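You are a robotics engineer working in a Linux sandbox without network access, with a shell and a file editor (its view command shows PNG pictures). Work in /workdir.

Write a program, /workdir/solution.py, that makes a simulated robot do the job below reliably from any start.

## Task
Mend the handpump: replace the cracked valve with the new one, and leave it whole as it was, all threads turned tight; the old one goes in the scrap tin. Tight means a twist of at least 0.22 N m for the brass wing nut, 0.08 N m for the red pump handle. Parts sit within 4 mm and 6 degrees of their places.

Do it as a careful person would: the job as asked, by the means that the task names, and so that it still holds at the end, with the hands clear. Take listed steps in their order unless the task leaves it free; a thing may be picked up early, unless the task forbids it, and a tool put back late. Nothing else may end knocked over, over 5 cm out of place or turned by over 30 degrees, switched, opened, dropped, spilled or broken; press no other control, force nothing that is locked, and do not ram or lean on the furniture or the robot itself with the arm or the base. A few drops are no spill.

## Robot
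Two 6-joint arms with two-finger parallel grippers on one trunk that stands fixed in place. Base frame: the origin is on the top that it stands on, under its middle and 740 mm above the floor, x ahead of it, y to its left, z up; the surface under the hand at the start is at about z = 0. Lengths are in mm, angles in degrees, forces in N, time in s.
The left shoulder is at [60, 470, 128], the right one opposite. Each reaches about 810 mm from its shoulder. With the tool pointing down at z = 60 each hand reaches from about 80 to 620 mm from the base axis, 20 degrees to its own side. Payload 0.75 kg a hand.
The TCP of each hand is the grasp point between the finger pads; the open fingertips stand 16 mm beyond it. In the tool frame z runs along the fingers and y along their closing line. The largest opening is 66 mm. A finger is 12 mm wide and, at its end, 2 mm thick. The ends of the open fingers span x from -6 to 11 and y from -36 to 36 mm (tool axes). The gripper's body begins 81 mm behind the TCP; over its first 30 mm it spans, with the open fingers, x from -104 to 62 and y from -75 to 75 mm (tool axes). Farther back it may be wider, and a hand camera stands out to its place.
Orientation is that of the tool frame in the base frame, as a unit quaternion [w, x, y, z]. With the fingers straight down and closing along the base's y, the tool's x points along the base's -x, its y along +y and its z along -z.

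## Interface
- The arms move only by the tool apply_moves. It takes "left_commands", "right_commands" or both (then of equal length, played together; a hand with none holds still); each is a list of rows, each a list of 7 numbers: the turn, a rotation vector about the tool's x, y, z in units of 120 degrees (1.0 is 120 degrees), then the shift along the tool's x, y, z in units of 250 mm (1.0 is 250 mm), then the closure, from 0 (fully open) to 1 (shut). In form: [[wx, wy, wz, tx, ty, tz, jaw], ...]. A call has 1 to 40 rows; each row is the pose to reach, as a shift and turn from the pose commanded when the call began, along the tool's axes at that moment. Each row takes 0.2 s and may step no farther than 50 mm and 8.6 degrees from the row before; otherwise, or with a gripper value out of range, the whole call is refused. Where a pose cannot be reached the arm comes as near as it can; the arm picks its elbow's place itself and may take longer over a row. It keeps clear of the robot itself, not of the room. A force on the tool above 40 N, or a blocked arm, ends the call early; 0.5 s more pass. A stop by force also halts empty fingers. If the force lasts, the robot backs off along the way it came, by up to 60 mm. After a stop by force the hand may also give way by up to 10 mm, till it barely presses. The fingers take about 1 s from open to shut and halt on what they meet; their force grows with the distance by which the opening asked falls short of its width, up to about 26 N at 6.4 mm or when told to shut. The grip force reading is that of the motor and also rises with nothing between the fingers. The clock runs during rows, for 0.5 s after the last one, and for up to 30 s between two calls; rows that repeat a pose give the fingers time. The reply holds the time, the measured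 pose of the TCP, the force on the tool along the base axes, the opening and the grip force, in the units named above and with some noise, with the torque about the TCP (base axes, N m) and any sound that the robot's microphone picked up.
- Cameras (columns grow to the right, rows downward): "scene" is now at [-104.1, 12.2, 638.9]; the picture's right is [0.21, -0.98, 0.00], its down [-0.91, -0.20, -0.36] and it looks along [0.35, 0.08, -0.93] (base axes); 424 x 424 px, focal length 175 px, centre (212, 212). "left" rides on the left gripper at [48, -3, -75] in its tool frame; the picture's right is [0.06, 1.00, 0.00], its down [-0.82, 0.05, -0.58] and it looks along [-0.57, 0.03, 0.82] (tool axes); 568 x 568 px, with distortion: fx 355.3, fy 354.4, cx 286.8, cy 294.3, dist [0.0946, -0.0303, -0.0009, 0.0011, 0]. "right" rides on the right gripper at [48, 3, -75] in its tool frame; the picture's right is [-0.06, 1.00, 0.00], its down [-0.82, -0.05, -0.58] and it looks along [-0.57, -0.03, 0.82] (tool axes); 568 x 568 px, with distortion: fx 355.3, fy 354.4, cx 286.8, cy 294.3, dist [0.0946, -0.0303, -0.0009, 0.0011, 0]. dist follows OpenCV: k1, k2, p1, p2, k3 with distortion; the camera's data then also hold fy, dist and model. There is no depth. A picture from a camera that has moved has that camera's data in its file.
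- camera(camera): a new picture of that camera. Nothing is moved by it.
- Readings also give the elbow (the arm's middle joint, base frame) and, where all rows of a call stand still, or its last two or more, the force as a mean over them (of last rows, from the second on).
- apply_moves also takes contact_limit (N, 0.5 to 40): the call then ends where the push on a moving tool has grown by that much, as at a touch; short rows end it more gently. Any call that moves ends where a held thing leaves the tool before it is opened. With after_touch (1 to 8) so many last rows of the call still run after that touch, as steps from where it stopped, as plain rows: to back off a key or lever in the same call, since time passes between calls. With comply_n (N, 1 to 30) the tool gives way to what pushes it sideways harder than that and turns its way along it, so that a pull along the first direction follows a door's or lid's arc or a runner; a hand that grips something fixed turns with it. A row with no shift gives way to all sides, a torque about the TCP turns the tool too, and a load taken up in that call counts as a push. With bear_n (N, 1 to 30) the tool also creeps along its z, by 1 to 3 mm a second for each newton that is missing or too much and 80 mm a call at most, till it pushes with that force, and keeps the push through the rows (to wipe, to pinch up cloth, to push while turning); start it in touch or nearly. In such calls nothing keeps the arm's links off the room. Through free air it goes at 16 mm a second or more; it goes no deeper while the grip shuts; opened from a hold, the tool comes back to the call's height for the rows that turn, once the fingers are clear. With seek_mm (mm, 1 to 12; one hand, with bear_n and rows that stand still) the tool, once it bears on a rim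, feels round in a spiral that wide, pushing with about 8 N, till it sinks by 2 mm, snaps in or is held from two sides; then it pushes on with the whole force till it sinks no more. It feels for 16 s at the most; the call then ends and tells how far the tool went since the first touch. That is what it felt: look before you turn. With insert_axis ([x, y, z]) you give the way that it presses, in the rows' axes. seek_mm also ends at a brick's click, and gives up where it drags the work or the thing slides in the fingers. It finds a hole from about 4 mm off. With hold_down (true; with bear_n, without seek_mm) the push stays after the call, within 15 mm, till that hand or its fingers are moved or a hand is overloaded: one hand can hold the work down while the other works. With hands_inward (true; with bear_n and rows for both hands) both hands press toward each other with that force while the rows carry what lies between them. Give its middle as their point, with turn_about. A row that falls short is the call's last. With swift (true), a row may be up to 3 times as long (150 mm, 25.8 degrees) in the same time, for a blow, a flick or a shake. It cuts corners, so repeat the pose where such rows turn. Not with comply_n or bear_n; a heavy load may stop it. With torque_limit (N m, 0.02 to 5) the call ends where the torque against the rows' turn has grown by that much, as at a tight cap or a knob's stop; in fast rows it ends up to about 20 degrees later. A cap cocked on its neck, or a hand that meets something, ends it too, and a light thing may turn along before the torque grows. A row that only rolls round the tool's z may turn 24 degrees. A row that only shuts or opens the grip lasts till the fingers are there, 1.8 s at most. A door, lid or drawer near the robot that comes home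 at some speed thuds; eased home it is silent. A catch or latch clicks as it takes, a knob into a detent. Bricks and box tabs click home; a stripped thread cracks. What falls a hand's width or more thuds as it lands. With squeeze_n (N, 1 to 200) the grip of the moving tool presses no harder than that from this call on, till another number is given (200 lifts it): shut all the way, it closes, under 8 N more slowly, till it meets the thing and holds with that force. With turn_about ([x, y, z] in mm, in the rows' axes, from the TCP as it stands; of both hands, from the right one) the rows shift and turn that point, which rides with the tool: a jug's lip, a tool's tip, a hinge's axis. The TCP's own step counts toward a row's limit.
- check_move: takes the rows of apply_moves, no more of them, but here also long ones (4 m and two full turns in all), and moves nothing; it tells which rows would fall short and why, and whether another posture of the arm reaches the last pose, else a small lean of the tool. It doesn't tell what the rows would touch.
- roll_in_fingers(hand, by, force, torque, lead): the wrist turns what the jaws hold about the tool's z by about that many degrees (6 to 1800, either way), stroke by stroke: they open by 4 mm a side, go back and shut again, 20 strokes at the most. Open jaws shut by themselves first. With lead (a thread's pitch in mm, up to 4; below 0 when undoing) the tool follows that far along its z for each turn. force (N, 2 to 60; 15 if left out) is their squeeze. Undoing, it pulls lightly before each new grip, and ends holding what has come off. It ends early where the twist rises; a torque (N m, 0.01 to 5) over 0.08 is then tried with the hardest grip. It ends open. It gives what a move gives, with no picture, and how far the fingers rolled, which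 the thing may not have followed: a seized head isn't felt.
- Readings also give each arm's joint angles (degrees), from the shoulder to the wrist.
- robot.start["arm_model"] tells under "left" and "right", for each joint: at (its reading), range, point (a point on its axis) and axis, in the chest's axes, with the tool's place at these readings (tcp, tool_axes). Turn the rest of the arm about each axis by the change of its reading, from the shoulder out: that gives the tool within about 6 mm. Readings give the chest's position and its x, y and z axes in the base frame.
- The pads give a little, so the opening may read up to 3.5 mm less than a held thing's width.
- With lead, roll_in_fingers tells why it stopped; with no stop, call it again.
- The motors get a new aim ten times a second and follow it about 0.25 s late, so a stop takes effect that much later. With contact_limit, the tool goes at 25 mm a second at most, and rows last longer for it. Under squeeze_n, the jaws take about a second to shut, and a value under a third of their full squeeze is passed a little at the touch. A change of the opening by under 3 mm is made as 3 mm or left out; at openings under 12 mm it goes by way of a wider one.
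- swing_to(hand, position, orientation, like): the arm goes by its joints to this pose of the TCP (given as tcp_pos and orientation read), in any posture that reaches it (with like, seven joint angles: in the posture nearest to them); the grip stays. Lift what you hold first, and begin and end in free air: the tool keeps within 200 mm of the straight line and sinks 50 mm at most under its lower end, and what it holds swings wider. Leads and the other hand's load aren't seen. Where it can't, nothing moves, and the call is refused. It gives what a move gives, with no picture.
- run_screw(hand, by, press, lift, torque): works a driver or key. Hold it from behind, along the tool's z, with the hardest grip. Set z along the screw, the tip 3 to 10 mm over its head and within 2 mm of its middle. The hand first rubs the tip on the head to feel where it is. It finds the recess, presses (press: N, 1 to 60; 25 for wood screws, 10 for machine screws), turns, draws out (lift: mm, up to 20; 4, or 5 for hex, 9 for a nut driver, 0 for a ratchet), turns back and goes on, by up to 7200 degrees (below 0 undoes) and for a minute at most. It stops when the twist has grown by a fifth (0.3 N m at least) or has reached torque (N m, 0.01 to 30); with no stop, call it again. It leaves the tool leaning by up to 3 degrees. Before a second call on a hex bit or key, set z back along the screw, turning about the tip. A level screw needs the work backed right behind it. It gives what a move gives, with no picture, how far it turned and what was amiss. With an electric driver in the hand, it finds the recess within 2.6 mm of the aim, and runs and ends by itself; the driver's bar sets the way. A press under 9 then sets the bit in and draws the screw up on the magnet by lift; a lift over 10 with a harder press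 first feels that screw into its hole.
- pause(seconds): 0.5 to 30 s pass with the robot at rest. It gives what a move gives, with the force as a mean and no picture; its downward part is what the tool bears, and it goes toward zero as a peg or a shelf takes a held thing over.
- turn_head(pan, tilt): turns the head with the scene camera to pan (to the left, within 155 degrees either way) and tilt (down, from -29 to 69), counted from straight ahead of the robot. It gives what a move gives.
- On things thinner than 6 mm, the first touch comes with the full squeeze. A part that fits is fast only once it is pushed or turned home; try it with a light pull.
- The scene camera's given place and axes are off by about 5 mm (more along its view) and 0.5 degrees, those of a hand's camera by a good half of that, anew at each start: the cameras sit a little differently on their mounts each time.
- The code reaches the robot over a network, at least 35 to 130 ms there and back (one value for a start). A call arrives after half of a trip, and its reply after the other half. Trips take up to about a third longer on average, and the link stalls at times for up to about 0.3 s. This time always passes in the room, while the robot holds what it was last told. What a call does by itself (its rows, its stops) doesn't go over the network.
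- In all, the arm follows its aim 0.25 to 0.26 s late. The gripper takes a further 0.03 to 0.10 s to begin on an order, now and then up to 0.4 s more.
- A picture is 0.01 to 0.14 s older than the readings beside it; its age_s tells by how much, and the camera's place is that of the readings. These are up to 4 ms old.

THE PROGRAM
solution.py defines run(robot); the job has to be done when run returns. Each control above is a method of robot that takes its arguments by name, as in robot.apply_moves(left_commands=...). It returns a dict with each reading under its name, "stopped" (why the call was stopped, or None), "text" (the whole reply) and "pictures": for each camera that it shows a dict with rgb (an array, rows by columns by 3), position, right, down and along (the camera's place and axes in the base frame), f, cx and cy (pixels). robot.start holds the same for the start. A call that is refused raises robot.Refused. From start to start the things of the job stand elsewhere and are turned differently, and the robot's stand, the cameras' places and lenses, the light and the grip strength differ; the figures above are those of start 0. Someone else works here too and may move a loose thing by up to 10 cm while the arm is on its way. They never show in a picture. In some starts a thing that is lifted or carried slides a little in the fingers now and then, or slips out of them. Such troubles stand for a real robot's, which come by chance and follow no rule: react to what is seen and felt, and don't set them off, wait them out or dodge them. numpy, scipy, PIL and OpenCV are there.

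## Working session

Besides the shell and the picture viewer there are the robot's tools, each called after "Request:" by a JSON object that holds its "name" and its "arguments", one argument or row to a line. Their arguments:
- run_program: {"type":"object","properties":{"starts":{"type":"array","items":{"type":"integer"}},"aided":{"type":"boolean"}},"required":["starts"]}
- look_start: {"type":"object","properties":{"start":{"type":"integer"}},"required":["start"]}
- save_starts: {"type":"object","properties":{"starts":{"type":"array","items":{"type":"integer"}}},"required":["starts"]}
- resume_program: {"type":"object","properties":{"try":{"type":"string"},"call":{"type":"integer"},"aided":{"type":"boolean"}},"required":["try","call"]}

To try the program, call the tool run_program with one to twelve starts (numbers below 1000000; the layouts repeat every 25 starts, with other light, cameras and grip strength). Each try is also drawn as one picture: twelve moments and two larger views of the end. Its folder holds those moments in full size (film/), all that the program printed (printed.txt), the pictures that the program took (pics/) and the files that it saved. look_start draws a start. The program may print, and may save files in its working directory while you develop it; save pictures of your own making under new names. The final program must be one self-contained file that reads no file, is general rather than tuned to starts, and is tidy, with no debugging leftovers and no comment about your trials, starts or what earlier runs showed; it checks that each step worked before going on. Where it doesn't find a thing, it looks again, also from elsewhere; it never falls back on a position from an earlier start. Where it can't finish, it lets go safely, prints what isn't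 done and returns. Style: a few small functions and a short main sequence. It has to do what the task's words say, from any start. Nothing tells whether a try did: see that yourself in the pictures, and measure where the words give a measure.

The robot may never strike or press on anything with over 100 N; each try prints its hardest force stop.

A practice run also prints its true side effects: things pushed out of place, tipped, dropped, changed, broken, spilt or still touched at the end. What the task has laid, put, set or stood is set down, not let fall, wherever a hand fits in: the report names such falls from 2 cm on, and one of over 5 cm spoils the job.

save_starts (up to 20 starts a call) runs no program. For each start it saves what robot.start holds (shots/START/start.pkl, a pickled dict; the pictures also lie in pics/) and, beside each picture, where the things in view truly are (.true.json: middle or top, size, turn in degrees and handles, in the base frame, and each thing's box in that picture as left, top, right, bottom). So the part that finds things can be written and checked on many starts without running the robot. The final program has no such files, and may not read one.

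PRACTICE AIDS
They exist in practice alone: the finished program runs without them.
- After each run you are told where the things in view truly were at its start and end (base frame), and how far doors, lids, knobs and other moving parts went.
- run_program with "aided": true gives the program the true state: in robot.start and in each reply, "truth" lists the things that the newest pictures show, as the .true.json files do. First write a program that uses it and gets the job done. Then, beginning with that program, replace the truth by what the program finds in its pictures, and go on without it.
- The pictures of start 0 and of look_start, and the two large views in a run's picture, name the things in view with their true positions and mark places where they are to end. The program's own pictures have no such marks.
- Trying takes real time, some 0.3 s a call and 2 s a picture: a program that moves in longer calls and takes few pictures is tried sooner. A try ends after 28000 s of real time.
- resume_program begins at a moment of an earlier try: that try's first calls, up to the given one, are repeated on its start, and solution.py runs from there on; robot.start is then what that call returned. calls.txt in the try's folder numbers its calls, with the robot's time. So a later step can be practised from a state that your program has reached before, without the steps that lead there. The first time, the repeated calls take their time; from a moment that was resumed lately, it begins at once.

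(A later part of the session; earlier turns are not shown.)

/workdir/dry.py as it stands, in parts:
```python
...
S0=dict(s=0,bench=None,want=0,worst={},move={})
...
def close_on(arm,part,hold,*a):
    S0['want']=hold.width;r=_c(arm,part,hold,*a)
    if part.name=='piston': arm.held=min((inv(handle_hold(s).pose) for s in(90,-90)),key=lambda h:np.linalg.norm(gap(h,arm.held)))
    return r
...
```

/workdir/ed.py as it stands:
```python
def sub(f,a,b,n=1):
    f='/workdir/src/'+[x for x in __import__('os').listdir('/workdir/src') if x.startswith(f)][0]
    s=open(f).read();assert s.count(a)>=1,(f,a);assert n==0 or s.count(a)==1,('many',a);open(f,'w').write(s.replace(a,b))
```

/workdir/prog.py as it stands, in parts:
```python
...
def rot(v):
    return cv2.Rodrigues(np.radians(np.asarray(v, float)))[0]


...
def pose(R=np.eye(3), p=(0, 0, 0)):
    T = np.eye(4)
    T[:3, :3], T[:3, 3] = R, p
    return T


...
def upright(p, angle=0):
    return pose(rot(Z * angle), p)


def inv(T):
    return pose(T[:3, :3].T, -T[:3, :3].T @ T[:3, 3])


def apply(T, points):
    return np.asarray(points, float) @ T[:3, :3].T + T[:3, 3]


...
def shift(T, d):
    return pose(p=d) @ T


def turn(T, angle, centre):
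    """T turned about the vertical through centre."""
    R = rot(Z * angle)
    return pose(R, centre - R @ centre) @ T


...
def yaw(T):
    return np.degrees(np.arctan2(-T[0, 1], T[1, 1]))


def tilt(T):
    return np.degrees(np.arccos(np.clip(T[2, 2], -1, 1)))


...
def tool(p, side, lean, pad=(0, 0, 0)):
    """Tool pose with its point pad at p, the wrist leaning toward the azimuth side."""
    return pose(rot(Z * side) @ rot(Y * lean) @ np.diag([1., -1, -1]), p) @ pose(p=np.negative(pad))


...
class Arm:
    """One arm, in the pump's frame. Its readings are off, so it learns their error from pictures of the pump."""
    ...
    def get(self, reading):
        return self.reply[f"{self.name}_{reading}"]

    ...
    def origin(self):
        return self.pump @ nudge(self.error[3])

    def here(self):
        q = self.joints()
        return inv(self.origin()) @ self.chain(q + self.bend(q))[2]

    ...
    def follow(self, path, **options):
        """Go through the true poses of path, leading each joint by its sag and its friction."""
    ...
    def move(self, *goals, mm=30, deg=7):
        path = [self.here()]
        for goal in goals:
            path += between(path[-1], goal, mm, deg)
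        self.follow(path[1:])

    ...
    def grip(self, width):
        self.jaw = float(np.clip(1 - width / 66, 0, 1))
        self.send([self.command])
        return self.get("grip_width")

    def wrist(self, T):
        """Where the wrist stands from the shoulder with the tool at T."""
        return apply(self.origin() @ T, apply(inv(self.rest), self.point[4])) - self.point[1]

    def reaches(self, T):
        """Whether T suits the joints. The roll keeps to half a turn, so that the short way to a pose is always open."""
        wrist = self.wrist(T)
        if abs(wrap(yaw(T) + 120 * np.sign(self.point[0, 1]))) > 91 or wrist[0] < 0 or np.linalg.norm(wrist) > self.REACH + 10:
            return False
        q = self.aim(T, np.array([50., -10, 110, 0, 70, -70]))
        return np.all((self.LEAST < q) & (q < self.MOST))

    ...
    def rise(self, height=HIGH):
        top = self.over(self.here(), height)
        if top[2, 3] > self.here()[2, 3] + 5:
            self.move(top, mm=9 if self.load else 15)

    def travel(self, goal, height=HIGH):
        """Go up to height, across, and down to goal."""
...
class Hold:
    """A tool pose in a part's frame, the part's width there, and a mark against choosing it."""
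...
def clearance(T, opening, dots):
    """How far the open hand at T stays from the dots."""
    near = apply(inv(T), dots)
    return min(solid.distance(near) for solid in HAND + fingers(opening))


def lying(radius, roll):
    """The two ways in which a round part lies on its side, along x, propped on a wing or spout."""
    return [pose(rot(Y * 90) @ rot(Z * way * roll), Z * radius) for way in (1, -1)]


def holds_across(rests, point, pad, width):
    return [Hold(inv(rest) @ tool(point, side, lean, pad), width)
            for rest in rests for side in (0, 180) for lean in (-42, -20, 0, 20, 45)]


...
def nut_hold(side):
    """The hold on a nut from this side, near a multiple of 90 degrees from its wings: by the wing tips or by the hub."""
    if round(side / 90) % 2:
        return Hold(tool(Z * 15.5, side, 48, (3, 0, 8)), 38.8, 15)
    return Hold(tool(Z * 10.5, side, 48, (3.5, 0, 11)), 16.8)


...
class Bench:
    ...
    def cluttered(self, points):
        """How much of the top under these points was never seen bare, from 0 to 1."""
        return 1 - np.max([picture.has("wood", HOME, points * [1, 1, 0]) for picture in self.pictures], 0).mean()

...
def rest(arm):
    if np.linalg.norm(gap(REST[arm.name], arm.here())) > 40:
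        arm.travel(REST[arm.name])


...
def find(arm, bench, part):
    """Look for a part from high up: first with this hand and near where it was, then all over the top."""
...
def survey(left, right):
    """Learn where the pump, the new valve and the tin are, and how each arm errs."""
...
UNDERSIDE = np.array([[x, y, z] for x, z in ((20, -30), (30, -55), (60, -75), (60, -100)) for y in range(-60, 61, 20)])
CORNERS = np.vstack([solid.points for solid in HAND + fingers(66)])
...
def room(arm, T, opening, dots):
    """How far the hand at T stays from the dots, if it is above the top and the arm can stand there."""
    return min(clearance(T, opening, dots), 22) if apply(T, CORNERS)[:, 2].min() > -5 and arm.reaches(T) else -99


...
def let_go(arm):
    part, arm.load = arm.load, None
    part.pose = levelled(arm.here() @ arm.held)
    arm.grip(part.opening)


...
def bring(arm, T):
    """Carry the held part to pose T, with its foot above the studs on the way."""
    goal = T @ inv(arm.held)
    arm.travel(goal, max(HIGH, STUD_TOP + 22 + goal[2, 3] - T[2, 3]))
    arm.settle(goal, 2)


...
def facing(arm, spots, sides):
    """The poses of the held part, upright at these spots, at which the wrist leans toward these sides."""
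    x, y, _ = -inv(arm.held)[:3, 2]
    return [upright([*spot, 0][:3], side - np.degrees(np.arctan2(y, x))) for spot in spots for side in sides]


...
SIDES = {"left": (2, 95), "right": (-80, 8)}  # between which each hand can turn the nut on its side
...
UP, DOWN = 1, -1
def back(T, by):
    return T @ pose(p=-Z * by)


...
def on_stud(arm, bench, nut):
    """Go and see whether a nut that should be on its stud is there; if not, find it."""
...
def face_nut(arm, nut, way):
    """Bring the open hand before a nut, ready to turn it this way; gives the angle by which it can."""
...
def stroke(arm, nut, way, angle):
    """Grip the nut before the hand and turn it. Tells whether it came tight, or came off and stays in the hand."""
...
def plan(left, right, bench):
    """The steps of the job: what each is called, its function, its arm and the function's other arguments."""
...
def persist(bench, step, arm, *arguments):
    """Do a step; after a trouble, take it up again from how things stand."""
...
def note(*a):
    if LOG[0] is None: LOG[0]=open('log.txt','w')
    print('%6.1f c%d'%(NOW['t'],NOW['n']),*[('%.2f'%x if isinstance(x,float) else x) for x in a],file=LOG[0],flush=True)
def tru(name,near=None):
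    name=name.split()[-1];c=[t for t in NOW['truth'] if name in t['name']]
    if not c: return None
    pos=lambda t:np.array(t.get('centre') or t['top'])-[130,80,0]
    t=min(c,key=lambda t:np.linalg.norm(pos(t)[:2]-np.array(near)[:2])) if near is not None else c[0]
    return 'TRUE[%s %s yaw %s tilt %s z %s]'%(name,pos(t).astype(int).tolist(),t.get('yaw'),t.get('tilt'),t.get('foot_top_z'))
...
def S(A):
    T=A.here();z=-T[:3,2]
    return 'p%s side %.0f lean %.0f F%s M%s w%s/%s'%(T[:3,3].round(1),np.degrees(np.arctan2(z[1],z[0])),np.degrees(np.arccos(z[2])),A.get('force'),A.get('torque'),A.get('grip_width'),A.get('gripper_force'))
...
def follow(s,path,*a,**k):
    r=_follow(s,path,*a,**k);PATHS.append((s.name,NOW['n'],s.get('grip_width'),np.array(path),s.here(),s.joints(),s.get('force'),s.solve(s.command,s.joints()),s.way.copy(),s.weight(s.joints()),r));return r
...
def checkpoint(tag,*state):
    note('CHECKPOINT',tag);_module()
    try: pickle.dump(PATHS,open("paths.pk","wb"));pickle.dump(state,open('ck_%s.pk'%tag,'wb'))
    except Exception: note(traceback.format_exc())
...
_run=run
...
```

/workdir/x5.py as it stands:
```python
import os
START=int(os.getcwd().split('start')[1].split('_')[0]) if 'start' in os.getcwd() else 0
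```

```bash
cd /workdir && cat dry.py t_plan.py; cat lg; cat ev.py | head -60; cat build.py
```

```text
# kinematic dry run of prog.run over layouts: python3 dry.py starts... 
import re,sys,inspect,collections
from pl import *
import prog
S0=dict(s=0,bench=None,want=0,worst={},move={})
def quat(R):
    v=np.radians(rotvec(R));a=np.linalg.norm(v);return [np.cos(a/2),*(v/a*np.sin(a/2))]
def where():
    n=[f.function for f in inspect.stack(0)][::-1];n=[x for x in n if x not in('<module>','run','send','follow','move','where','audit','main','settle','<genexpr>','<lambda>','call')];return '/'.join(n[-3:])
def audit(arm,G,q):
    T=inv(arm.origin())@G;s=S0['s'];Pn,r,n0=body(arm.name,T,arm.get('grip_width'),q);b=S0['bench'];d={}
    own=Pn[:n0];extra=apply(T@arm.held,np.vstack([x.dots for x in arm.load.shape])[::5]) if arm.load else np.zeros((0,3))
    if arm.load and arm.load.name=='piston': extra=np.vstack([extra,apply(T@arm.held@upright(Z*24,-25),PLATE[0].dots)])
    A=np.vstack([Pn,extra]);R=np.r_[r,np.zeros(len(extra))]
    d['leaf']=(sbox(apply(LEAF[s],A),[0,-210,0],[40,210,303])-R).min()
    for k in('mast','ring'): d[k]=(OB[k](A)-R).min()
    d['bases']=min(scyl(np.vstack([own,extra]),-70,y,90,0,90).min() for y in(390,-550))
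    free=arm.load is not None and np.hypot(*((T@arm.held)[:2,3]-(arm.load.seat if arm.load.seat is not None else HOME)[:2,3]))>3
    B=A if free else Pn;RB=R if free else r
    if not(S0.get('nutwork')): d['studs']=(OB['studs'](B)-RB).min()
    d['base']=(OB['base'](B)-RB).min()
    for p in (b.parts if b else []):
        if p is arm.load or (p.name=='piston' and any(a.load is b.plate for a in S0['arms'])) or p is S0.get('target') or p.pose is None or any(a.load is p for a in S0['arms']): continue
        Q=apply(inv(p.pose),B);near=np.linalg.norm(Q[:,:2],axis=1)<160
        if near.any(): d[p.name]=min(((Q[near]@so.planes[:,:3].T+so.planes[:,3]).max(1)-RB[near]).min() for so in p.shape)
    for a in S0['arms']:
        if a is not arm:
            o,ro,_=body(a.name,a.here(),66,a.joints());from scipy.spatial import cKDTree
            dd,i=cKDTree(o[::3]).query(Pn[::3]);d['other']=(dd-ro[::3][i]-r[::3]).min()
    d['limit']=np.minimum(q-LIM[:,0],LIM[:,1]-q).min()*3+5
    k=min(d,key=d.get);tag=arm.name[0]+' '+where()+' '+(arm.load.name if arm.load else S0['target'].name if S0.get('target') else '')
    if d[k]<S0['worst'].get((tag,k),(LIMIT,))[0]: S0['worst'][tag,k]=(d[k],s,T[:3,3].round().astype(int).tolist(),np.round(q).astype(int).tolist() if k=='limit' else '')
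def send(arm,poses,**o):
    q=arm.joints();n=arm.name+'_';Arm.reply=dict(Arm.reply)
    for i,G in enumerate(poses):
        g=gap(arm.command,G);assert np.linalg.norm(g[:3])<8.6 and np.linalg.norm(g[3:])<50
        arm.command=G;q=arm.solve(G,q);S0['rows']+=1
        if np.abs(gap(G,arm.chain(q)[2])).max()>1: print('unreachable',S0['s'],where(),(G[:3,3]-O).round())
        if np.linalg.norm(g)>1.5: audit(arm,G,q)
    arm.reply[n+'tcp_pos']=G[:3,3];arm.reply[n+'orientation']=quat(G[:3,:3]);arm.reply[n+'joint angles']=np.insert(q,2,0)
    arm.reply[n+'grip_width']=S0['want'] if arm.jaw==1 and not arm.load else arm.get('grip_width') if arm.jaw==1 else 66*(1-arm.jaw)
Arm.send=send;Arm.may_go=Arm.reaches;Arm.SOFT=np.zeros(6)
def fol(arm,path,**o):
    q=arm.joints();poses=[arm.command]
    for T in path:
        q=arm.aim(T,q);q[0]=min(q[0],arm.WAIST+1);poses+=between(poses[-1],arm.chain(q)[2],45,8.5)
    send(arm,poses[1:])
Arm.follow=fol;Arm.settle=lambda *a,**k:None
class Pic:
    def has(s,c,T,p):
        p=apply(T,p)+Z*2;return 1.*((OB['ring'](p)>0)&(OB['base'](p)>0)&(OB['mast'](p)>0)&(sbox(apply(LEAF[S0['s']],p),[0,-210,-9],[300,210,303])>0))
Arm.picture=lambda a:Pic();Arm.learn=lambda *a,**k:True
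def patch(name,f): setattr(prog,name,f)
_init=Arm.__init__
def init(a,*x): _init(a,*x);a.pump=pose(p=O);S0['arms'].append(a)
Rb.Refused=ZeroDivisionError
Arm.__init__=init
_b=Bench.__init__
def binit(b,*x): _b(b,*x);S0['bench']=b
Bench.__init__=binit
patch('find_pump',lambda a:a.look([160,60,130]-O,50,10,380))
def spot(p,bench,part):
    L=LAY[S0['s']]
    if part.name=='new valve' and part.pose is part.seat: part.pose=upright([*S0['move'].get('valve',L['valve'][0]),0]-O)
    if part.name=='scrap tin' and part.pose is part.seat: t=L['tin'] or LAY[0]['tin'];part.pose=upright([*t[0],0]-O,t[1])
    return True
patch('recognise',spot)
def see_nut(arm,nut):
    nut.pose=upright([*nut.seat[:2,3],nut.pose[2,3]],yaw(nut.pose));nut.gap=nut.pose[2,3]-147;return True
patch('see_nut',see_nut)
patch('locate',lambda p,part,T,*a,**k:T.copy())
patch('comes_off',lambda arm:(arm.here()@arm.held)[2,3]>154.5)
_c=prog.close_on
def close_on(arm,part,hold,*a):
    S0['want']=hold.width;r=_c(arm,part,hold,*a)
    if part.name=='piston': arm.held=min((inv(handle_hold(s).pose) for s in(90,-90)),key=lambda h:np.linalg.norm(gap(h,arm.held)))
    return r
patch('close_on',close_on)
def wrapf(name,key,val):
    f=getattr(prog,name,None)
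    def call(*a,**k):
        old=S0.get(key);S0[key]=val(a)
        try: return f(*a,**k)
        finally: S0[key]=old
    if f: patch(name,call)
wrapf('take','target',lambda a:a[2]);wrapf('set_down','target',lambda a:a[0].load);wrapf('square_handle','target',lambda a:a[1].piston)
for n in('remove_nut','fit_nut','tighten'): wrapf(n,'nutwork',lambda a:1);wrapf(n,'target',lambda a:a[1].nuts[a[0].name])
def lower(arm,most):
    T=arm.here()@arm.held;s=arm.load.seat;floor=(154.4 if 'nut' in arm.load.name else s[2,3]) if np.hypot(*(T[:2,3]-s[:2,3]))<5 else 0
    arm.move(shift(arm.here(),Z*(floor-T[2,3])));return arm.here()@arm.held
patch('lower',lower);patch('checkpoint',lambda *a:None)
def comes_tight(arm,angle):
    turn_nut(arm,angle,8);return (arm.here()@arm.held)[2,3]<147.1
patch('comes_tight',comes_tight)
LIMIT=12
if 'V' in prog.os.environ: patch('note',lambda *a:print(S0['s'],*[('%.0f'%x if isinstance(x,float) else x) for x in a]) if a[0] in('take','place','TROUBLE') and re.search(prog.os.environ['V'],str(a[1])) else None)
if __name__=='__main__':
    for s in map(int,sys.argv[1:]):
        S0.update(s=s,bench=None,arms=[],rows=0,back=0);prog.START=s if 'K' in prog.os.environ else 0
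        try: prog._run(Rb);print(s,'rows',S0['rows'])
        except Trouble as t: print(s,'TROUBLE',t,[f.name for f in traceback.extract_tb(t.__traceback__)][-4:],[S(a) for a in S0['arms']])
    for (tag,k),v in S0['worst'].items(): print(tag,'|',k,'%.0f'%v[0],'s%d'%v[1],*v[2:])
# planner on displaced / fallen parts (kinematic)
import sys,time
from dry import *
rng=np.random.default_rng(int(sys.argv[2]));what=sys.argv[1];N=int(sys.argv[3])
log=[];patch('note',lambda *a:log.append('%s%s:%.0f'%(a[2][0],'>' if a[4] else '!',a[3])+'(%s)'%re.sub(r'p\[.*\] side | lean','',a[5])) if a[0]=='take' else log.append('@%s t%s(%s)'%(re.sub(r'\. +',',',a[3][2:].split(']')[0].strip())[:-3],a[3].split('tilt ')[1][:-3],re.sub(r'p\[.*\] side | lean','',a[4]))) if a[0]=='place' else None)
for i in range(N):
    s=int(rng.integers(25));S0.update(s=s,bench=None,arms=[],rows=0)
    L,R=Arm(Rb,'left'),Arm(Rb,'right');b=prog.survey(L,R)
    b.nuts['left'].pose=upright([40,135,0],100);b.nuts['right'].pose=upright([300,-250,0],-90);b.piston.pose=upright([270,-380,0],25);b.old.pose=b.tin.pose
    b.barrel.pose=upright([45,-150,0],-35)
    part,arm={'barrel':(b.barrel,L),'valve':(b.new,L),'nutL':(b.nuts['left'],L),'nutR':(b.nuts['right'],R),'piston':(b.piston,R)}[what.rstrip('_')]
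    home=part.pose
    while True:
        rest=part.rests[1+int(rng.integers(2))] if what[-1]=='_' else HOME
        T=upright(home[:3,3]+heading(rng.uniform(0,360))*rng.uniform(40,100),rng.uniform(0,360) if what[-1]=='_' else yaw(home)+rng.uniform(-30,30))@rest
        if part.bulk.distance(apply(inv(T),b.dots(part)))>8 and b.cluttered(apply(T,part.bulk.dots))<.01 and min(x.distance(T[None,:3,3]+Z*5) for x in [*placed(pose(p=-O),ROBOT),*BASE,*placed(b.tin.pose,[b.tin.bulk])])>10: break
    part.pose=T;log.clear();t=time.time()
    try: prog.take(arm,b,part);r='ok'
    except Trouble as e: r='FAIL '+str(e)[:22]
    print(s,T[:2,3].astype(int),'%4.0f'%np.degrees(np.arctan2(T[1,2],T[0,2])) if what[-1]=='_' else '',r,'%.0fs'%(time.time()-t),' '.join(log)[:150])
for (tag,k),v in S0['worst'].items():
    if v[0]<3 and 'look_out' not in tag: print(tag,'|',k,'%.0f'%v[0],'s%d'%v[1],*v[2:])
#!/bin/bash
# lg run start pattern [cut] [from-checkpoint] [to-checkpoint]
awk -v a="CHECKPOINT $5\$" -v b="CHECKPOINT $6\$" -v all="$5" 'all==""||$0~a{f=1} $0~b{exit} f' runs/$(printf %03d $1)_start$2/log.txt | grep -E "$3|Error" | grep -v '^ *raise\|^  File' | sed -E 's/TRUE\[/T[/; s/ +/ /g; s/\[ /[/g; s/ tilt / t/g; s/^ //; s/; the commanded pose is now the measured one//; s/ wing nut/ nut/; s/stopped in row//; s/\(the readings are from after th[a-z]*//; s/ M\[[^]]*\]( w[0-9.]+\/0\.[0-9])/\1/' | cut -c1-${4:-190}
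# events of a run: failed sightings, troubles, sounds
import sys,re,glob
for f in sorted(glob.glob('/workdir/runs/%03d_start*/log.txt'%int(sys.argv[1])),key=lambda f:int(re.search(r'start(\d+)',f)[1])):
    if sys.argv[2:] and re.search(r'start(\d+)',f)[1] not in sys.argv[2:]: continue
    print('==',f.split('/')[-2]);ck=None;last=None;n=0
    for l in open(f):
        if 'CHECKPOINT' in l: ck=l.split()[-1]
        m=re.search(r' see (.*?) ([\d.]+) \[',l)
        if (m and float(m[2])<=.5) or re.search('TROUBLE|SOUND|Error|relay|found',l):
            l=re.sub(r' +',' ',l).replace('TRUE[','T[').replace(' wing nut',' nut').strip()
            if m: l=re.sub(r'\[[^]]*\] ','',l,count=1)
            l=re.sub(r' M\[.*?\]','',l)
            key=re.sub(r'[-\d. ]+','',l)
            if key!=last and n<14: print(' ck',ck,l[:150]);n+=1
            last=key
import sys,glob
final='final' in sys.argv
files=sorted(glob.glob('/workdir/src/[a-y]_*.py'))
text=''.join(open(f).read() for f in files)
if final: text='\n'.join(l for l in text.split('\n') if not l.endswith('# dev')).rstrip()+'\n'
else:
    for x in sys.argv[1:]: text+='\n'+open('/workdir/'+x).read()
    text+='\n'+open('/workdir/src/z_dev.py').read()
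open('/workdir/solution.py','w').write(text)
if not final: open('/workdir/prog.py','w').write(text)
compile(text,'solution.py','exec');print(len(text.split('\n')),'lines')
```

```bash
cd /workdir && python3 - <<'E'
from ed import sub
sub('g','''        return space - 40 * bench.cluttered(apply(T, 1.2 * part.bulk.dots)) - tilt(T) / 5
''','''        way = np.linalg.norm((T - arm.here())[:2, 3])
        return space - 40 * bench.cluttered(apply(T, 1.2 * part.bulk.dots)) - tilt(T) / 5 - way / 40
''')
sub('g','''the one that leaves the most room and lies best on the bare top.''','''the one that leaves the most room, lies best on the bare top and is nearest.''')
E
python3 build.py x5.py && (time python3 t_plan.py valve 3 10 > v/tp1.txt 2>&1 &  python3 t_plan.py nutL_ 1 8 > v/tp2.txt 2>&1; wait; cat v/tp1.txt v/tp2.txt)
```

```text
1393 lines
20 [ 19 268]  ok 0s l!:20(-15 27)
2 [-75 181]  ok 0s l!:21(-21 27)
6 [-40 172]  ok 0s l!:21(65 27)
3 [-98 125]  ok 11s l>:22(57 42) @20,210 t0(40 42) l!:20(40 27)
7 [ 88 188]  ok 0s l!:21(139 27)
16 [-89 149]  ok 0s l!:21(40 27)
13 [-74 104]  ok 0s l!:0(38 27)
23 [-127   17]  ok 10s l>:-6(33 56) @20,210 t0(20 56) l!:20(40 27)
9 [-158  162]  ok 11s l>:21(19 47) @20,210 t0(30 47) l!:20(40 27)
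20 [-65 218]  ok 0s l!:19(-27 27)
l pick_up/travel/fol new valve | studs -3 s23 [-121, 22, 91] 
l close_on/close_on/fol new valve | studs -3 s23 [-121, 22, 31] 
l travel/rise/fol new valve | studs -3 s23 [-121, 22, 32] 
l bring/travel/fol new valve | leaf 2 s23 [27, 212, 43] 
l put/set_down/fol new valve | leaf -3 s23 [27, 212, 31] 
l set_down/lower/fol new valve | leaf -7 s23 [27, 212, 23] 
11 [ 86 120]  -18 ok 5s l>:18(-18 45) @215,-130 t0(158 45) l!:19(90 48)
6 [-39 176]  147 ok 12s l>:15(-33 20) @215,-130 t90(150 20) r>:15(-30 45) @195,-158 t0(112 45) l!:4(90 48)
16 [123 149] -166 ok 14s l>:20(-86 0) @20,210 t90(-127 0) l>:12(-60 42) @20,210 t0(-22 48) l!:5(0 48)
20 [ -2 146] -129 ok 12s l>:4(51 20) @140,-40 t90(120 20) r>:16(-60 45) @215,-130 t0(128 45) l!:18(60 48)
13 [-30 130]  -89 ok 8s l>:22(91 45) @215,-130 t90(150 45) r>:15(-30 45) @215,-130 t0(128 45) l!:18(60 48)
1 [ 33 174] -128 ok 8s l>:21(52 20) @140,-40 t90(120 20) r>:16(-60 45) @195,-158 t0(112 45) l!:4(90 48)
11 [69 86]   77 ok 5s l>:4(77 45) @-10,165 t0(-38 45) l!:14(30 48)
17 [83 52] -122 ok 7s l>:-13(-164 0) @140,-40 t90(175 0) r>:16(-60 45) @215,-130 t0(128 45) l!:18(60 48)
l pick_up/travel/fol left wing nut | limit -5 s11 [99, 116, 262] [46, 16, 73, 25, 129, -143]
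l travel/rise/fol left wing nut | limit -5 s11 [99, 116, 262] [46, 16, 73, 25, 129, -143]
l bring/travel/fol left wing nut | limit 1 s16 [29, 195, 262] [62, -2, 95, 2, 127, -4]
r rest/travel/fol left wing nut | limit -1 s6 [188, -197, 262] [65, 36, 38, -34, 128, -64]
l pick_up/travel/fol left wing nut | leaf -51 s17 [218, -125, 50] 
l close_on/close_on/fol left wing nut | leaf -54 s17 [218, -125, 35] 
l bring/travel/fol left wing nut | studs -2 s11 [-3, 159, 72] 
l put/set_down/fol left wing nut | studs -2 s11 [-3, 159, 22] 
l set_down/lower/fol left wing nut | studs -2 s11 [-3, 159, 14] 
l pick_up/rise/fol left wing nut | studs -2 s11 [-3, 159, 73] 
l travel/rise/fol left wing nut | leaf -16 s17 [79, 45, 29] 
real	0m49.327s
user	0m41.266s
sys	0m0.603s
```

```bash
cd /workdir && python3 - <<'E'
from ed import sub
sub('g','''def room(arm, T, opening, dots):
    """How far the hand at T stays from the dots, if it is above the top and the arm can stand there."""
    return min(clearance(T, opening, dots), 22) if apply(T, CORNERS)[:, 2].min() > -5 and arm.reaches(T) else -99


def comfort(arm, bench, T, opening, dots):
    """Room counts most; then a bare top under the hand, and a wrist near the robot."""
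    space = room(arm, T, opening, dots)
    return space - 20 * bench.cluttered(apply(T, UNDERSIDE)) - arm.wrist(T)[0] / 100 if space > -8 else -99
''','''def comfort(arm, bench, T, opening, dots):
    """How well the hand can stand at T: with room to the dots, over a bare top, and with its wrist near the robot."""
    if apply(T, CORNERS)[:, 2].min() < -5 or not arm.reaches(T) or (room := clearance(T, opening, dots)) < -8:
        return -99
    forearm = apply(inv(arm.origin()), arm.point[1] + np.outer(np.arange(.6, 1.1, .05), arm.wrist(T)))
    return min(room, 22) - 20 * bench.cluttered(apply(T, UNDERSIDE)) - 15 * bench.cluttered(forearm) - arm.wrist(T)[0] / 100
''')
sub('g','''        return room(hand, T @ hold.pose, part.opening, dots) > 10
''','''        return comfort(hand, bench, T @ hold.pose, part.opening, dots) > 10
''')
sub('g','''SPOTS = [(-10, 165), (20, 210), (45, -150),''','''SPOTS = [(-10, 165), (20, 210), (-40, 220), (80, 120), (45, -150),''')
E
python3 build.py x5.py && (time python3 t_plan.py valve 3 10 > v/tp1.txt 2>&1 &  python3 t_plan.py nutL_ 1 8 > v/tp2.txt 2>&1; wait; cat v/tp1.txt v/tp2.txt); python3 --version
```

```text
1390 lines
20 [ 19 268]  ok 0s l!:20(-25 27)
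2 [-75 181]  ok 0s l!:21(-21 27)
6 [-40 172]  ok 0s l!:21(65 27)
3 [-98 125]  ok 13s l>:22(57 42) @20,210 t0(40 42) l!:20(40 27)
7 [ 88 188]  ok 0s l!:21(139 27)
16 [-89 149]  ok 0s l!:21(40 27)
13 [-74 104]  ok 0s l!:0(38 27)
23 [-127   17]  ok 13s l>:-6(33 56) @20,210 t0(20 56) l!:20(40 27)
9 [-158  162]  ok 13s l>:21(19 47) @20,210 t0(30 47) l!:20(40 27)
20 [-65 218]  ok 0s l!:19(-27 27)
l pick_up/travel/fol new valve | studs -3 s23 [-121, 22, 91] 
l close_on/close_on/fol new valve | studs -3 s23 [-121, 22, 31] 
l travel/rise/fol new valve | studs -3 s23 [-121, 22, 32] 
l bring/travel/fol new valve | leaf 2 s23 [27, 212, 43] 
l put/set_down/fol new valve | leaf -3 s23 [27, 212, 31] 
l set_down/lower/fol new valve | leaf -7 s23 [27, 212, 23] 
11 [ 86 120]  -18 ok 6s l>:18(-18 45) @80,120 t0(-52 45) l!:19(60 48)
6 [-39 176]  147 ok 14s l>:15(-33 20) @215,-130 t90(150 20) r>:15(-30 45) @195,-158 t0(112 45) l!:4(90 48)
16 [123 149] -166 ok 16s l>:20(-86 0) @20,210 t90(-127 0) l>:12(-60 42) @20,210 t0(-22 48) l!:5(0 48)
20 [ -2 146] -129 ok 14s l>:4(51 20) @140,-40 t90(120 20) r>:15(-60 45) @215,-130 t0(128 45) l!:10(60 48)
13 [-30 130]  -89 ok 12s l>:22(91 45) @215,-130 t90(150 45) r>:15(-30 45) @215,-130 t0(128 45) l!:17(60 48)
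1 [ 33 174] -128 ok 13s l>:21(52 20) @140,-40 t90(120 20) r>:15(-60 45) @195,-158 t0(112 45) l!:4(90 48)
11 [69 86]   77 ok 5s l>:4(77 45) @80,120 t0(-38 45) l!:12(30 48)
17 [83 52] -122 ok 17s l>:-17(-164 0) @140,-40 t90(55 0) r>:17(115 0) @215,-130 t90(-172 0) r>:16(120 42) @195,-158 t0(-112 48) l!:-4(90 48)
l pick_up/travel/fol left wing nut | limit -16 s11 [86, 113, 262] [58, 17, 70, 6, 133, 4]
l travel/rise/fol left wing nut | limit -5 s11 [99, 116, 262] [46, 16, 73, 25, 129, -143]
l bring/travel/fol left wing nut | limit -29 s11 [86, 113, 262] [58, 20, 67, 6, 137, 9]
l pick_up/rise/fol left wing nut | limit -29 s11 [86, 113, 262] [58, 20, 67, 6, 137, 9]
r rest/travel/fol left wing nut | limit -1 s6 [188, -197, 262] [65, 36, 38, -34, 128, -64]
l pick_up/travel/fol left wing nut | leaf -47 s20 [218, -125, 50] 
l close_on/close_on/fol left wing nut | leaf -52 s20 [218, -125, 20] 
l travel/rise/fol left wing nut | leaf -16 s17 [79, 45, 29] 
r pick_up/travel/fol left wing nut | leaf -4 s17 [206, -115, 68] 
r close_on/close_on/fol left wing nut | leaf -7 s17 [206, -114, 14] 
r travel/rise/fol left wing nut | leaf -5 s17 [206, -114, 23] 
r bring/travel/fol left wing nut | leaf -4 s17 [205, -116, 68] 
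r put/set_down/fol left wing nut | ring -7 s17 [193, -163, 26] 
r set_down/lower/fol left wing nut | ring -15 s17 [193, -163, 18] 
Python 3.13.15
real	0m55.766s
user	0m47.061s
sys	0m0.447s
```

```bash
cd /workdir && python3 - <<'E'
from ed import sub
sub('g','15 * bench.cluttered(forearm)','30 * bench.cluttered(forearm)')
sub('e','''    """A tool pose in a part's frame, the part's width there, and a mark against choosing it."""
    pose: np.ndarray
    width: float
    mark: float = 0
''','''    """A tool pose in a part's frame, the part's width there give or take play, and a mark against choosing it."""
    pose: np.ndarray
    width: float
    play: float = 3
    mark: float = 0
''')
sub('e','''def holds_across(rests, point, pad, width):
    return [Hold(inv(rest) @ tool(point, side, lean, pad), width)''','''def holds_across(rests, point, pad, *width):
    return [Hold(inv(rest) @ tool(point, side, lean, pad), *width)''')
sub('e','38.8, 15)','38.8, mark=15)')
sub('e','17.2, abs(','17.2, mark=abs(')
sub('e','(5, 0, 4.5), (3.5, 0, 16), 16.8)','(5, 0, 4.5), (3.5, 0, 16), 28, 14)')
sub('d','self.load, self.held, self.span = None, None, 0','self.load, self.held, self.narrowest = None, None, 0')
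sub('d','< self.span - 4','< self.narrowest')
sub('g','''    arm.span = arm.grip(0)
    note("grip", part.name, hold.width, before, S(arm))  # dev
    if abs(arm.span - hold.width) < 3:
        arm.load, arm.held = part, inv(arm.here()) @ part.pose
''','''    width = arm.grip(0)
    note("grip", part.name, hold.width, before, S(arm), tru(part.name, part.pose[:3, 3]))  # dev
    if abs(width - hold.width) < hold.play:
        arm.load, arm.held, arm.narrowest = part, inv(arm.here()) @ part.pose, width - hold.play * 1.7
''')
E
grep -n "span" src/*.py dry.py
cat > x7.py <<'E'
import os
START=int(os.getcwd().split('start')[1].split('_')[0]) if 'start' in os.getcwd() else 0
def away(arm,nut):
    arm.move(back(arm.here(), 10), back(tool(nut.pose[:3, 3] + Z * 22, np.mean(SIDES[arm.name]), 48), 22))
def breakaway(arm,bench,strokes):
    nut=bench.nuts[arm.name];on_stud(arm,bench,nut)
    angle=face_nut(arm,nut,UP);hold=nut_hold(SIDES[arm.name][1]-angle-yaw(nut.pose))
    if close_on(arm,nut,hold,10*(nut.pose@hold.pose)[:3,2]):
        start=arm.here()
        with suppress(Slipped):
            for more in np.arange(1.5,min(angle,30),1.5):
                arm.follow([turn(start,more,nut.seat[:3,3])]);note('break',arm.name,more,yaw(arm.here())-yaw(start),S(arm),tru('nut',start[:3,3]))
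        let_go(arm)
    for _ in range(strokes): stroke(arm,nut,UP,face_nut(arm,nut,UP))
    away(arm,nut)
def guard(bench,*a):
    try: persist(bench,*a)
    except Trouble as t: note('GAVE UP',t)
def tight_test(L,R,b,steps):
    for k in range(4):
        checkpoint('t%d'%k,L,R,b)
        for arm in ((L,R),(R,L))[k%2]: guard(b,breakaway,arm,(5,4,6,3)[k])
        for s in steps[11:15]: note('STEP',s[0]);guard(b,*s[1:])
        if NOW['t']>1700: break
    for arm in (L,R): guard(b,breakaway,arm,0)
def nut_test(L,R,b,steps):
    nut=b.nuts['left'];rng=np.random.default_rng(START);guard(b,*steps[0][1:]);above=nut.spare[:6]
    for k in range(14):
        if NOW['t']>2000: break
        checkpoint('n%d'%k,L,R,b)
        guard(b,take,L,nut)
        if L.load:
            if k%2==0: L.travel(tool((-10,210,35),rng.uniform(-25,20),-5))
            else: L.travel(tool((20,190,90),rng.uniform(20,80),85))
            L.load=None;L.grip(52);L.rise();nut.pose=upright([0,200,0])
        x0=(5,11,1,15)[(k//2+START)%4 if k else 0];note('VARIANT',x0)
        nut.spare=above+holds_across(lying(9,68),(x0,0,4.5),(3.5,0,16),28,14)
        with suppress(Trouble): find(L,b,nut)
def barrel_test(L,R,b,steps):
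    for s in steps[:4]: guard(b,*s[1:])
    for k in range(8):
        if NOW['t']>2000: break
        checkpoint('b%d'%k,L,R,b)
        guard(b,take,L,b.barrel)
        if L.load:
            T=facing(L,[(100,-160)],[(120,60,100,20)[k%4]])[0];bring(L,shift(T,Z*30))
            G=shift(T,Z*22)@inv(L.held);c=T[:3,3]+Z*22;Rr=rot(G[:3,1]*38)
            G=min((pose(Q,c-Q@c)@G for Q in(Rr,Rr.T)),key=lambda A:A[2,2])
            L.move(G);L.load=None;L.grip(66);L.rise()
        with suppress(Trouble): find(L,b,b.barrel)
full=run
def run(robot):
    test={3:tight_test,9:tight_test,0:nut_test,21:nut_test,17:barrel_test}.get(START)
    if not test: return full(robot)
    L,R=Arm(robot,'left'),Arm(robot,'right');b=survey(L,R);test(L,R,b,plan(L,R,b))
    for arm in (L,R): rest(arm)
E
python3 build.py x7.py && sed -i 's/^LIMIT=12/LIMIT=int(prog.os.environ.get("LIM",12))/' dry.py && (K=1 LIM=4 timeout 500 python3 dry.py 17 5 10 > v/tp1.txt 2>&1 & LIM=4 V=. timeout 500 python3 - > v/tp2.txt 2>&1 <<'E'
from dry import *
prog.START=99
for s in (23,4):
    S0.update(s=s,bench=None,arms=[],rows=0);prog._run(Rb)
for (tag,k),v in S0['worst'].items(): print(tag,'|',k,'%.0f'%v[0],'s%d'%v[1],*v[2:])
E
wait; cat v/tp1.txt; cut -c1-150 v/tp2.txt)
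```

```text
1445 lines
unreachable 17 barrel_test/fol [ 60. -13. -76.]
unreachable 17 barrel_test/fol [ 57.  -2. -86.]
unreachable 17 barrel_test/fol [ 53.   9. -96.]
unreachable 17 barrel_test/fol [  50.   20. -107.]
unreachable 17 barrel_test/fol [  46.   31. -117.]
unreachable 17 barrel_test/fol [  43.   41. -127.]
unreachable 17 barrel_test/fol [  40.   52. -138.]
unreachable 17 barrel_test/fol [  36.   63. -148.]
unreachable 17 barrel_test/fol [  33.   74. -158.]
unreachable 17 barrel_test/fol [  29.   85. -169.]
unreachable 17 barrel_test/fol [  26.   96. -179.]
unreachable 17 barrel_test/fol [  22.  107. -189.]
unreachable 17 barrel_test/fol [  19.  118. -200.]
unreachable 17 barrel_test/fol [  16.  129. -210.]
unreachable 17 barrel_test/fol [  12.  140. -220.]
unreachable 17 barrel_test/fol [  63. -112.   51.]
unreachable 17 barrel_test/fol [ 58. -96.  36.]
unreachable 17 barrel_test/fol [ 54. -80.  21.]
unreachable 17 barrel_test/fol [ 49. -64.   6.]
unreachable 17 barrel_test/fol [ 44. -48.  -9.]
unreachable 17 barrel_test/fol [ 39. -32. -24.]
unreachable 17 barrel_test/fol [ 34. -16. -39.]
unreachable 17 barrel_test/fol [ 29.   0. -54.]
unreachable 17 barrel_test/fol [ 24.  16. -69.]
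unreachable 17 barrel_test/fol [ 19.  32. -84.]
unreachable 17 barrel_test/fol [ 15.  48. -98.]
unreachable 17 barrel_test/fol [  10.   64. -113.]
unreachable 17 barrel_test/fol [   5.   80. -128.]
unreachable 17 barrel_test/fol [  16.   88. -137.]
unreachable 17 barrel_test/fol [  21.   86. -139.]
unreachable 17 barrel_test/fol [  26.   84. -141.]
unreachable 17 barrel_test/fol [ 53. -18. -74.]
unreachable 17 barrel_test/fol [ 50.  -6. -85.]
unreachable 17 barrel_test/fol [ 46.   6. -96.]
unreachable 17 barrel_test/fol [  43.   18. -108.]
unreachable 17 barrel_test/fol [  39.   29. -119.]
unreachable 17 barrel_test/fol [  36.   41. -130.]
unreachable 17 barrel_test/fol [  32.   53. -141.]
unreachable 17 barrel_test/fol [  29.   64. -153.]
unreachable 17 barrel_test/fol [  25.   76. -164.]
unreachable 17 barrel_test/fol [  22.   88. -175.]
unreachable 17 barrel_test/fol [  18.  100. -186.]
unreachable 17 barrel_test/fol [  15.  111. -198.]
unreachable 17 barrel_test/fol [  11.  123. -209.]
unreachable 17 barrel_test/fol [   8.  135. -220.]
unreachable 17 barrel_test/fol [   4.  146. -231.]
unreachable 17 barrel_test/fol [ 60. -13. -76.]
unreachable 17 barrel_test/fol [ 57.  -2. -86.]
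unreachable 17 barrel_test/fol [ 53.   9. -96.]
unreachable 17 barrel_test/fol [  50.   20. -107.]
unreachable 17 barrel_test/fol [  46.   31. -117.]
unreachable 17 barrel_test/fol [  43.   41. -127.]
unreachable 17 barrel_test/fol [  40.   52. -138.]
unreachable 17 barrel_test/fol [  36.   63. -148.]
unreachable 17 barrel_test/fol [  33.   74. -158.]
unreachable 17 barrel_test/fol [  29.   85. -169.]
unreachable 17 barrel_test/fol [  26.   96. -179.]
unreachable 17 barrel_test/fol [  22.  107. -189.]
unreachable 17 barrel_test/fol [  19.  118. -200.]
unreachable 17 barrel_test/fol [  16.  129. -210.]
unreachable 17 barrel_test/fol [  12.  140. -220.]
unreachable 17 barrel_test/fol [  63. -112.   51.]
unreachable 17 barrel_test/fol [ 58. -96.  36.]
unreachable 17 barrel_test/fol [ 54. -80.  21.]
unreachable 17 barrel_test/fol [ 49. -64.   6.]
unreachable 17 barrel_test/fol [ 44. -48.  -9.]
unreachable 17 barrel_test/fol [ 39. -32. -24.]
unreachable 17 barrel_test/fol [ 34. -16. -39.]
unreachable 17 barrel_test/fol [ 29.   0. -54.]
unreachable 17 barrel_test/fol [ 24.  16. -69.]
unreachable 17 barrel_test/fol [ 19.  32. -84.]
unreachable 17 barrel_test/fol [ 15.  48. -98.]
unreachable 17 barrel_test/fol [  10.   64. -113.]
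unreachable 17 barrel_test/fol [   5.   80. -128.]
unreachable 17 barrel_test/fol [  16.   88. -137.]
unreachable 17 barrel_test/fol [  21.   86. -139.]
unreachable 17 barrel_test/fol [  26.   84. -141.]
unreachable 17 barrel_test/fol [ 53. -18. -74.]
unreachable 17 barrel_test/fol [ 50.  -6. -85.]
unreachable 17 barrel_test/fol [ 46.   6. -96.]
unreachable 17 barrel_test/fol [  43.   18. -108.]
unreachable 17 barrel_test/fol [  39.   29. -119.]
unreachable 17 barrel_test/fol [  36.   41. -130.]
unreachable 17 barrel_test/fol [  32.   53. -141.]
unreachable 17 barrel_test/fol [  29.   64. -153.]
unreachable 17 barrel_test/fol [  25.   76. -164.]
unreachable 17 barrel_test/fol [  22.   88. -175.]
unreachable 17 barrel_test/fol [  18.  100. -186.]
unreachable 17 barrel_test/fol [  15.  111. -198.]
unreachable 17 barrel_test/fol [  11.  123. -209.]
unreachable 17 barrel_test/fol [   8.  135. -220.]
unreachable 17 barrel_test/fol [   4.  146. -231.]
17 rows 3027
5 rows 3706
10 rows 3616
l bring/travel/fol left wing nut | leaf -4 s17 [40, 141, 40] 
l put/set_down/fol left wing nut | leaf -10 s17 [40, 141, 28] 
l set_down/lower/fol left wing nut | leaf -13 s17 [40, 141, 20] 
r stroke/turn_nut/fol right wing nut | piston -1 s17 [4, -59, 178] 
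r unscrew/face_nut/fol right wing nut | piston 3 s17 [11, -58, 184] 
l barrel_test/fol barrel | base 2 s17 [87, -101, 27] 
l barrel_test/fol barrel | ring -6 s17 [75, -63, -19] 
l barrel_test/fol barrel | limit -19037 s17 [87, -32, 6] [71, 17, 128, 27, 6473, -736]
l barrel_test/rise/fol  | limit -19013 s17 [94, -45, 37] [71, 14, 118, 166, 6465, -876]
l look_out/travel/fol  | limit -18877 s17 [86, -25, 262] [70, -3, 93, 178, 6420, -894]
l pick_up/travel/fol barrel | limit -18866 s17 [0, 0, 165] [72, 0, 105, 199, 6416, -960]
l close_on/close_on/fol barrel | limit -18882 s17 [0, 0, 135] [72, 2, 109, 200, 6422, -962]
l travel/rise/fol barrel | limit -18878 s17 [0, 0, 144] [72, 1, 108, 199, 6420, -962]
l bring/travel/fol barrel | limit -18832 s17 [100, -160, 130] [67, 38, 55, 197, 6405, -955]
l rest/travel/fol  | limit -15058 s17 [0, 250, 300] [51, -37, 109, 10, 5147, -1521]
l close_on/close_on/fol cracked valve | base -3 s10 [2, 0, 55] 
r scrap/set_down/fol cracked valve | scrap tin -0 s5 [-79, -231, 35] 
r set_down/lower/fol cracked valve | scrap tin 0 s10 [-81, -238, 25] 
l insert/lower/fol new valve | base -3 s5 [2, 0, 55] 
l travel/rise/fol  | barrel 4 s5 [0, 0, 149] 
r fit_nut/start_nut/fol right wing nut | piston 1 s10 [6, -60, 185] 
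r start_nut/line_up/fol right wing nut | piston 3 s10 [6, -60, 180] 
r close_on/close_on/fol right wing nut | piston -0 s5 [4, -59, 173] 
l bring/travel/fol cracked valve | leaf -12 s10 [213, -129, 137] 
l travel/rise/fol  | leaf -12 s10 [213, -129, 144] 
l travel/rise/fol new valve | base 1 s10 [-27, 115, 34] 
23 place left wing nut 20 ([ 40. 135.   0.] yaw 100.0 tilt 0.0) p[ 39.  140.7  20.5] side 100 lean 48
23 place right wing nut 10 ([ 320. -150.    0.] yaw 86.0 tilt 0.0) p[ 320.  -155.8   20.5] side -90 lean 48
23 take piston right 7 0 p[  1.2  -2.6 226.3] side -65 lean 55
23 place piston 6 ([ 270. -380.    0.] yaw 25.0 tilt 0.0) p[ 271.2 -382.6  175.3] side -65 lean 55
23 take barrel left -3 0 p[ -0.2  -0.3 134.7] side 55 lean 21
23 place barrel 16 ([  60. -170.    0.] yaw -35.0 tilt 0.0) p[  59.6 -170.1   99.7] side 20 lean 21
23 take cracked valve left -0 0 p[ 1.9  0.  55.4] side -0 lean 27
23 place cracked valve 14 ([ 215. -130.    0.] yaw 145.0 tilt 0.0) p[ 213.5 -128.9   25.4] side 145 lean 27
23 take cracked valve right 19 0 p[ 216.2 -134.6   24.5] side -75 lean 42
23 place cracked valve 4 ([  11. -338.    4.] yaw -120.0 tilt 0.0) p[  15.5 -336.4   28.5] side 20 lean 42
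23 take new valve left 21 72 p[-118.4  106.5   23.1] side 50 lean 56
23 place new valve 10 ([-40. 220.   0.] yaw -60.0 tilt 0.0) p[-32.9 218.8  23.1] side -10 lean 56
23 take new valve left 21 0 p[-38.4 219.1  25.4] side -30 lean 27
23 take barrel left 20 0 p[  59.6 -170.1   99.7] side 20 lean 21
23 take piston right 18 0 p[ 271.2 -382.6  175.3] side -65 lean 55
23 take left wing nut left 21 0 p[ 39.  140.8  20.5] side 100 lean 48
23 take right wing nut right 18 0 p[ 319.6 -155.8   20.5] side -94 lean 48
4 place left wing nut 20 ([ 40. 135.   0.] yaw 100.0 tilt 0.0) p[ 39.  140.7  20.5] side 100 lean 48
4 place right wing nut 10 ([ 320. -150.    0.] yaw 86.0 tilt 0.0) p[ 320.  -155.8   20.5] side -90 lean 48
4 take piston right 7 0 p[  1.2  -2.6 226.3] side -65 lean 55
4 place piston 6 ([ 270. -380.    0.] yaw 25.0 tilt 0.0) p[ 271.2 -382.6  175.3] side -65 lean 55
4 take barrel left -3 0 p[ -0.2  -0.3 134.7] side 55 lean 21
4 place barrel 16 ([  60. -170.    0.] yaw -35.0 tilt 0.0) p[  59.6 -170.1   99.7] side 20 lean 21
4 take cracked valve left -0 0 p[ 1.9  0.  55.4] side -0 lean 27
4 place cracked valve 14 ([ 215. -130.    0.] yaw 145.0 tilt 0.0) p[ 213.5 -128.9   25.4] side 145 lean 27
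4 take cracked valve right 19 0 p[ 216.2 -134.6   24.5] side -75 lean 42
4 place cracked valve 4 ([ -98. -289.    4.] yaw -130.0 tilt 0.0) p[ -93.3 -288.2   28.5] side 10 lean 42
4 take new valve left 20 0 p[104.3   7.8  25.4] side 80 lean 27
4 take barrel left 20 0 p[  59.6 -170.1   99.7] side 20 lean 21
4 take piston right 18 0 p[ 271.2 -382.6  175.3] side -65 lean 55
4 take left wing nut left 21 0 p[ 39.  140.8  20.5] side 100 lean 48
4 take right wing nut right 18 0 p[ 319.6 -155.8   20.5] side -94 lean 48
r stroke/turn_nut/fol right wing nut | piston -1 s23 [4, -59, 178] 
r unscrew/face_nut/fol right wing nut | piston 3 s23 [11, -58, 184] 
l close_on/close_on/fol cracked valve | base -3 s23 [2, 0, 55] 
r scrap/set_down/fol cracked valve | scrap tin -0 s23 [15, -336, 35] 
r set_down/lower/fol cracked valve | scrap tin 0 s23 [15, -336, 25] 
l insert/lower/fol new valve | base -3 s23 [2, 0, 55] 
l travel/rise/fol  | barrel 4 s23 [0, 0, 149] 
r fit_nut/start_nut/fol right wing nut | piston 1 s23 [6, -60, 185] 
r start_nut/line_up/fol right wing nut | piston 3 s23 [6, -60, 180] 
r close_on/close_on/fol right wing nut | piston -0 s23 [4, -59, 173] 
```

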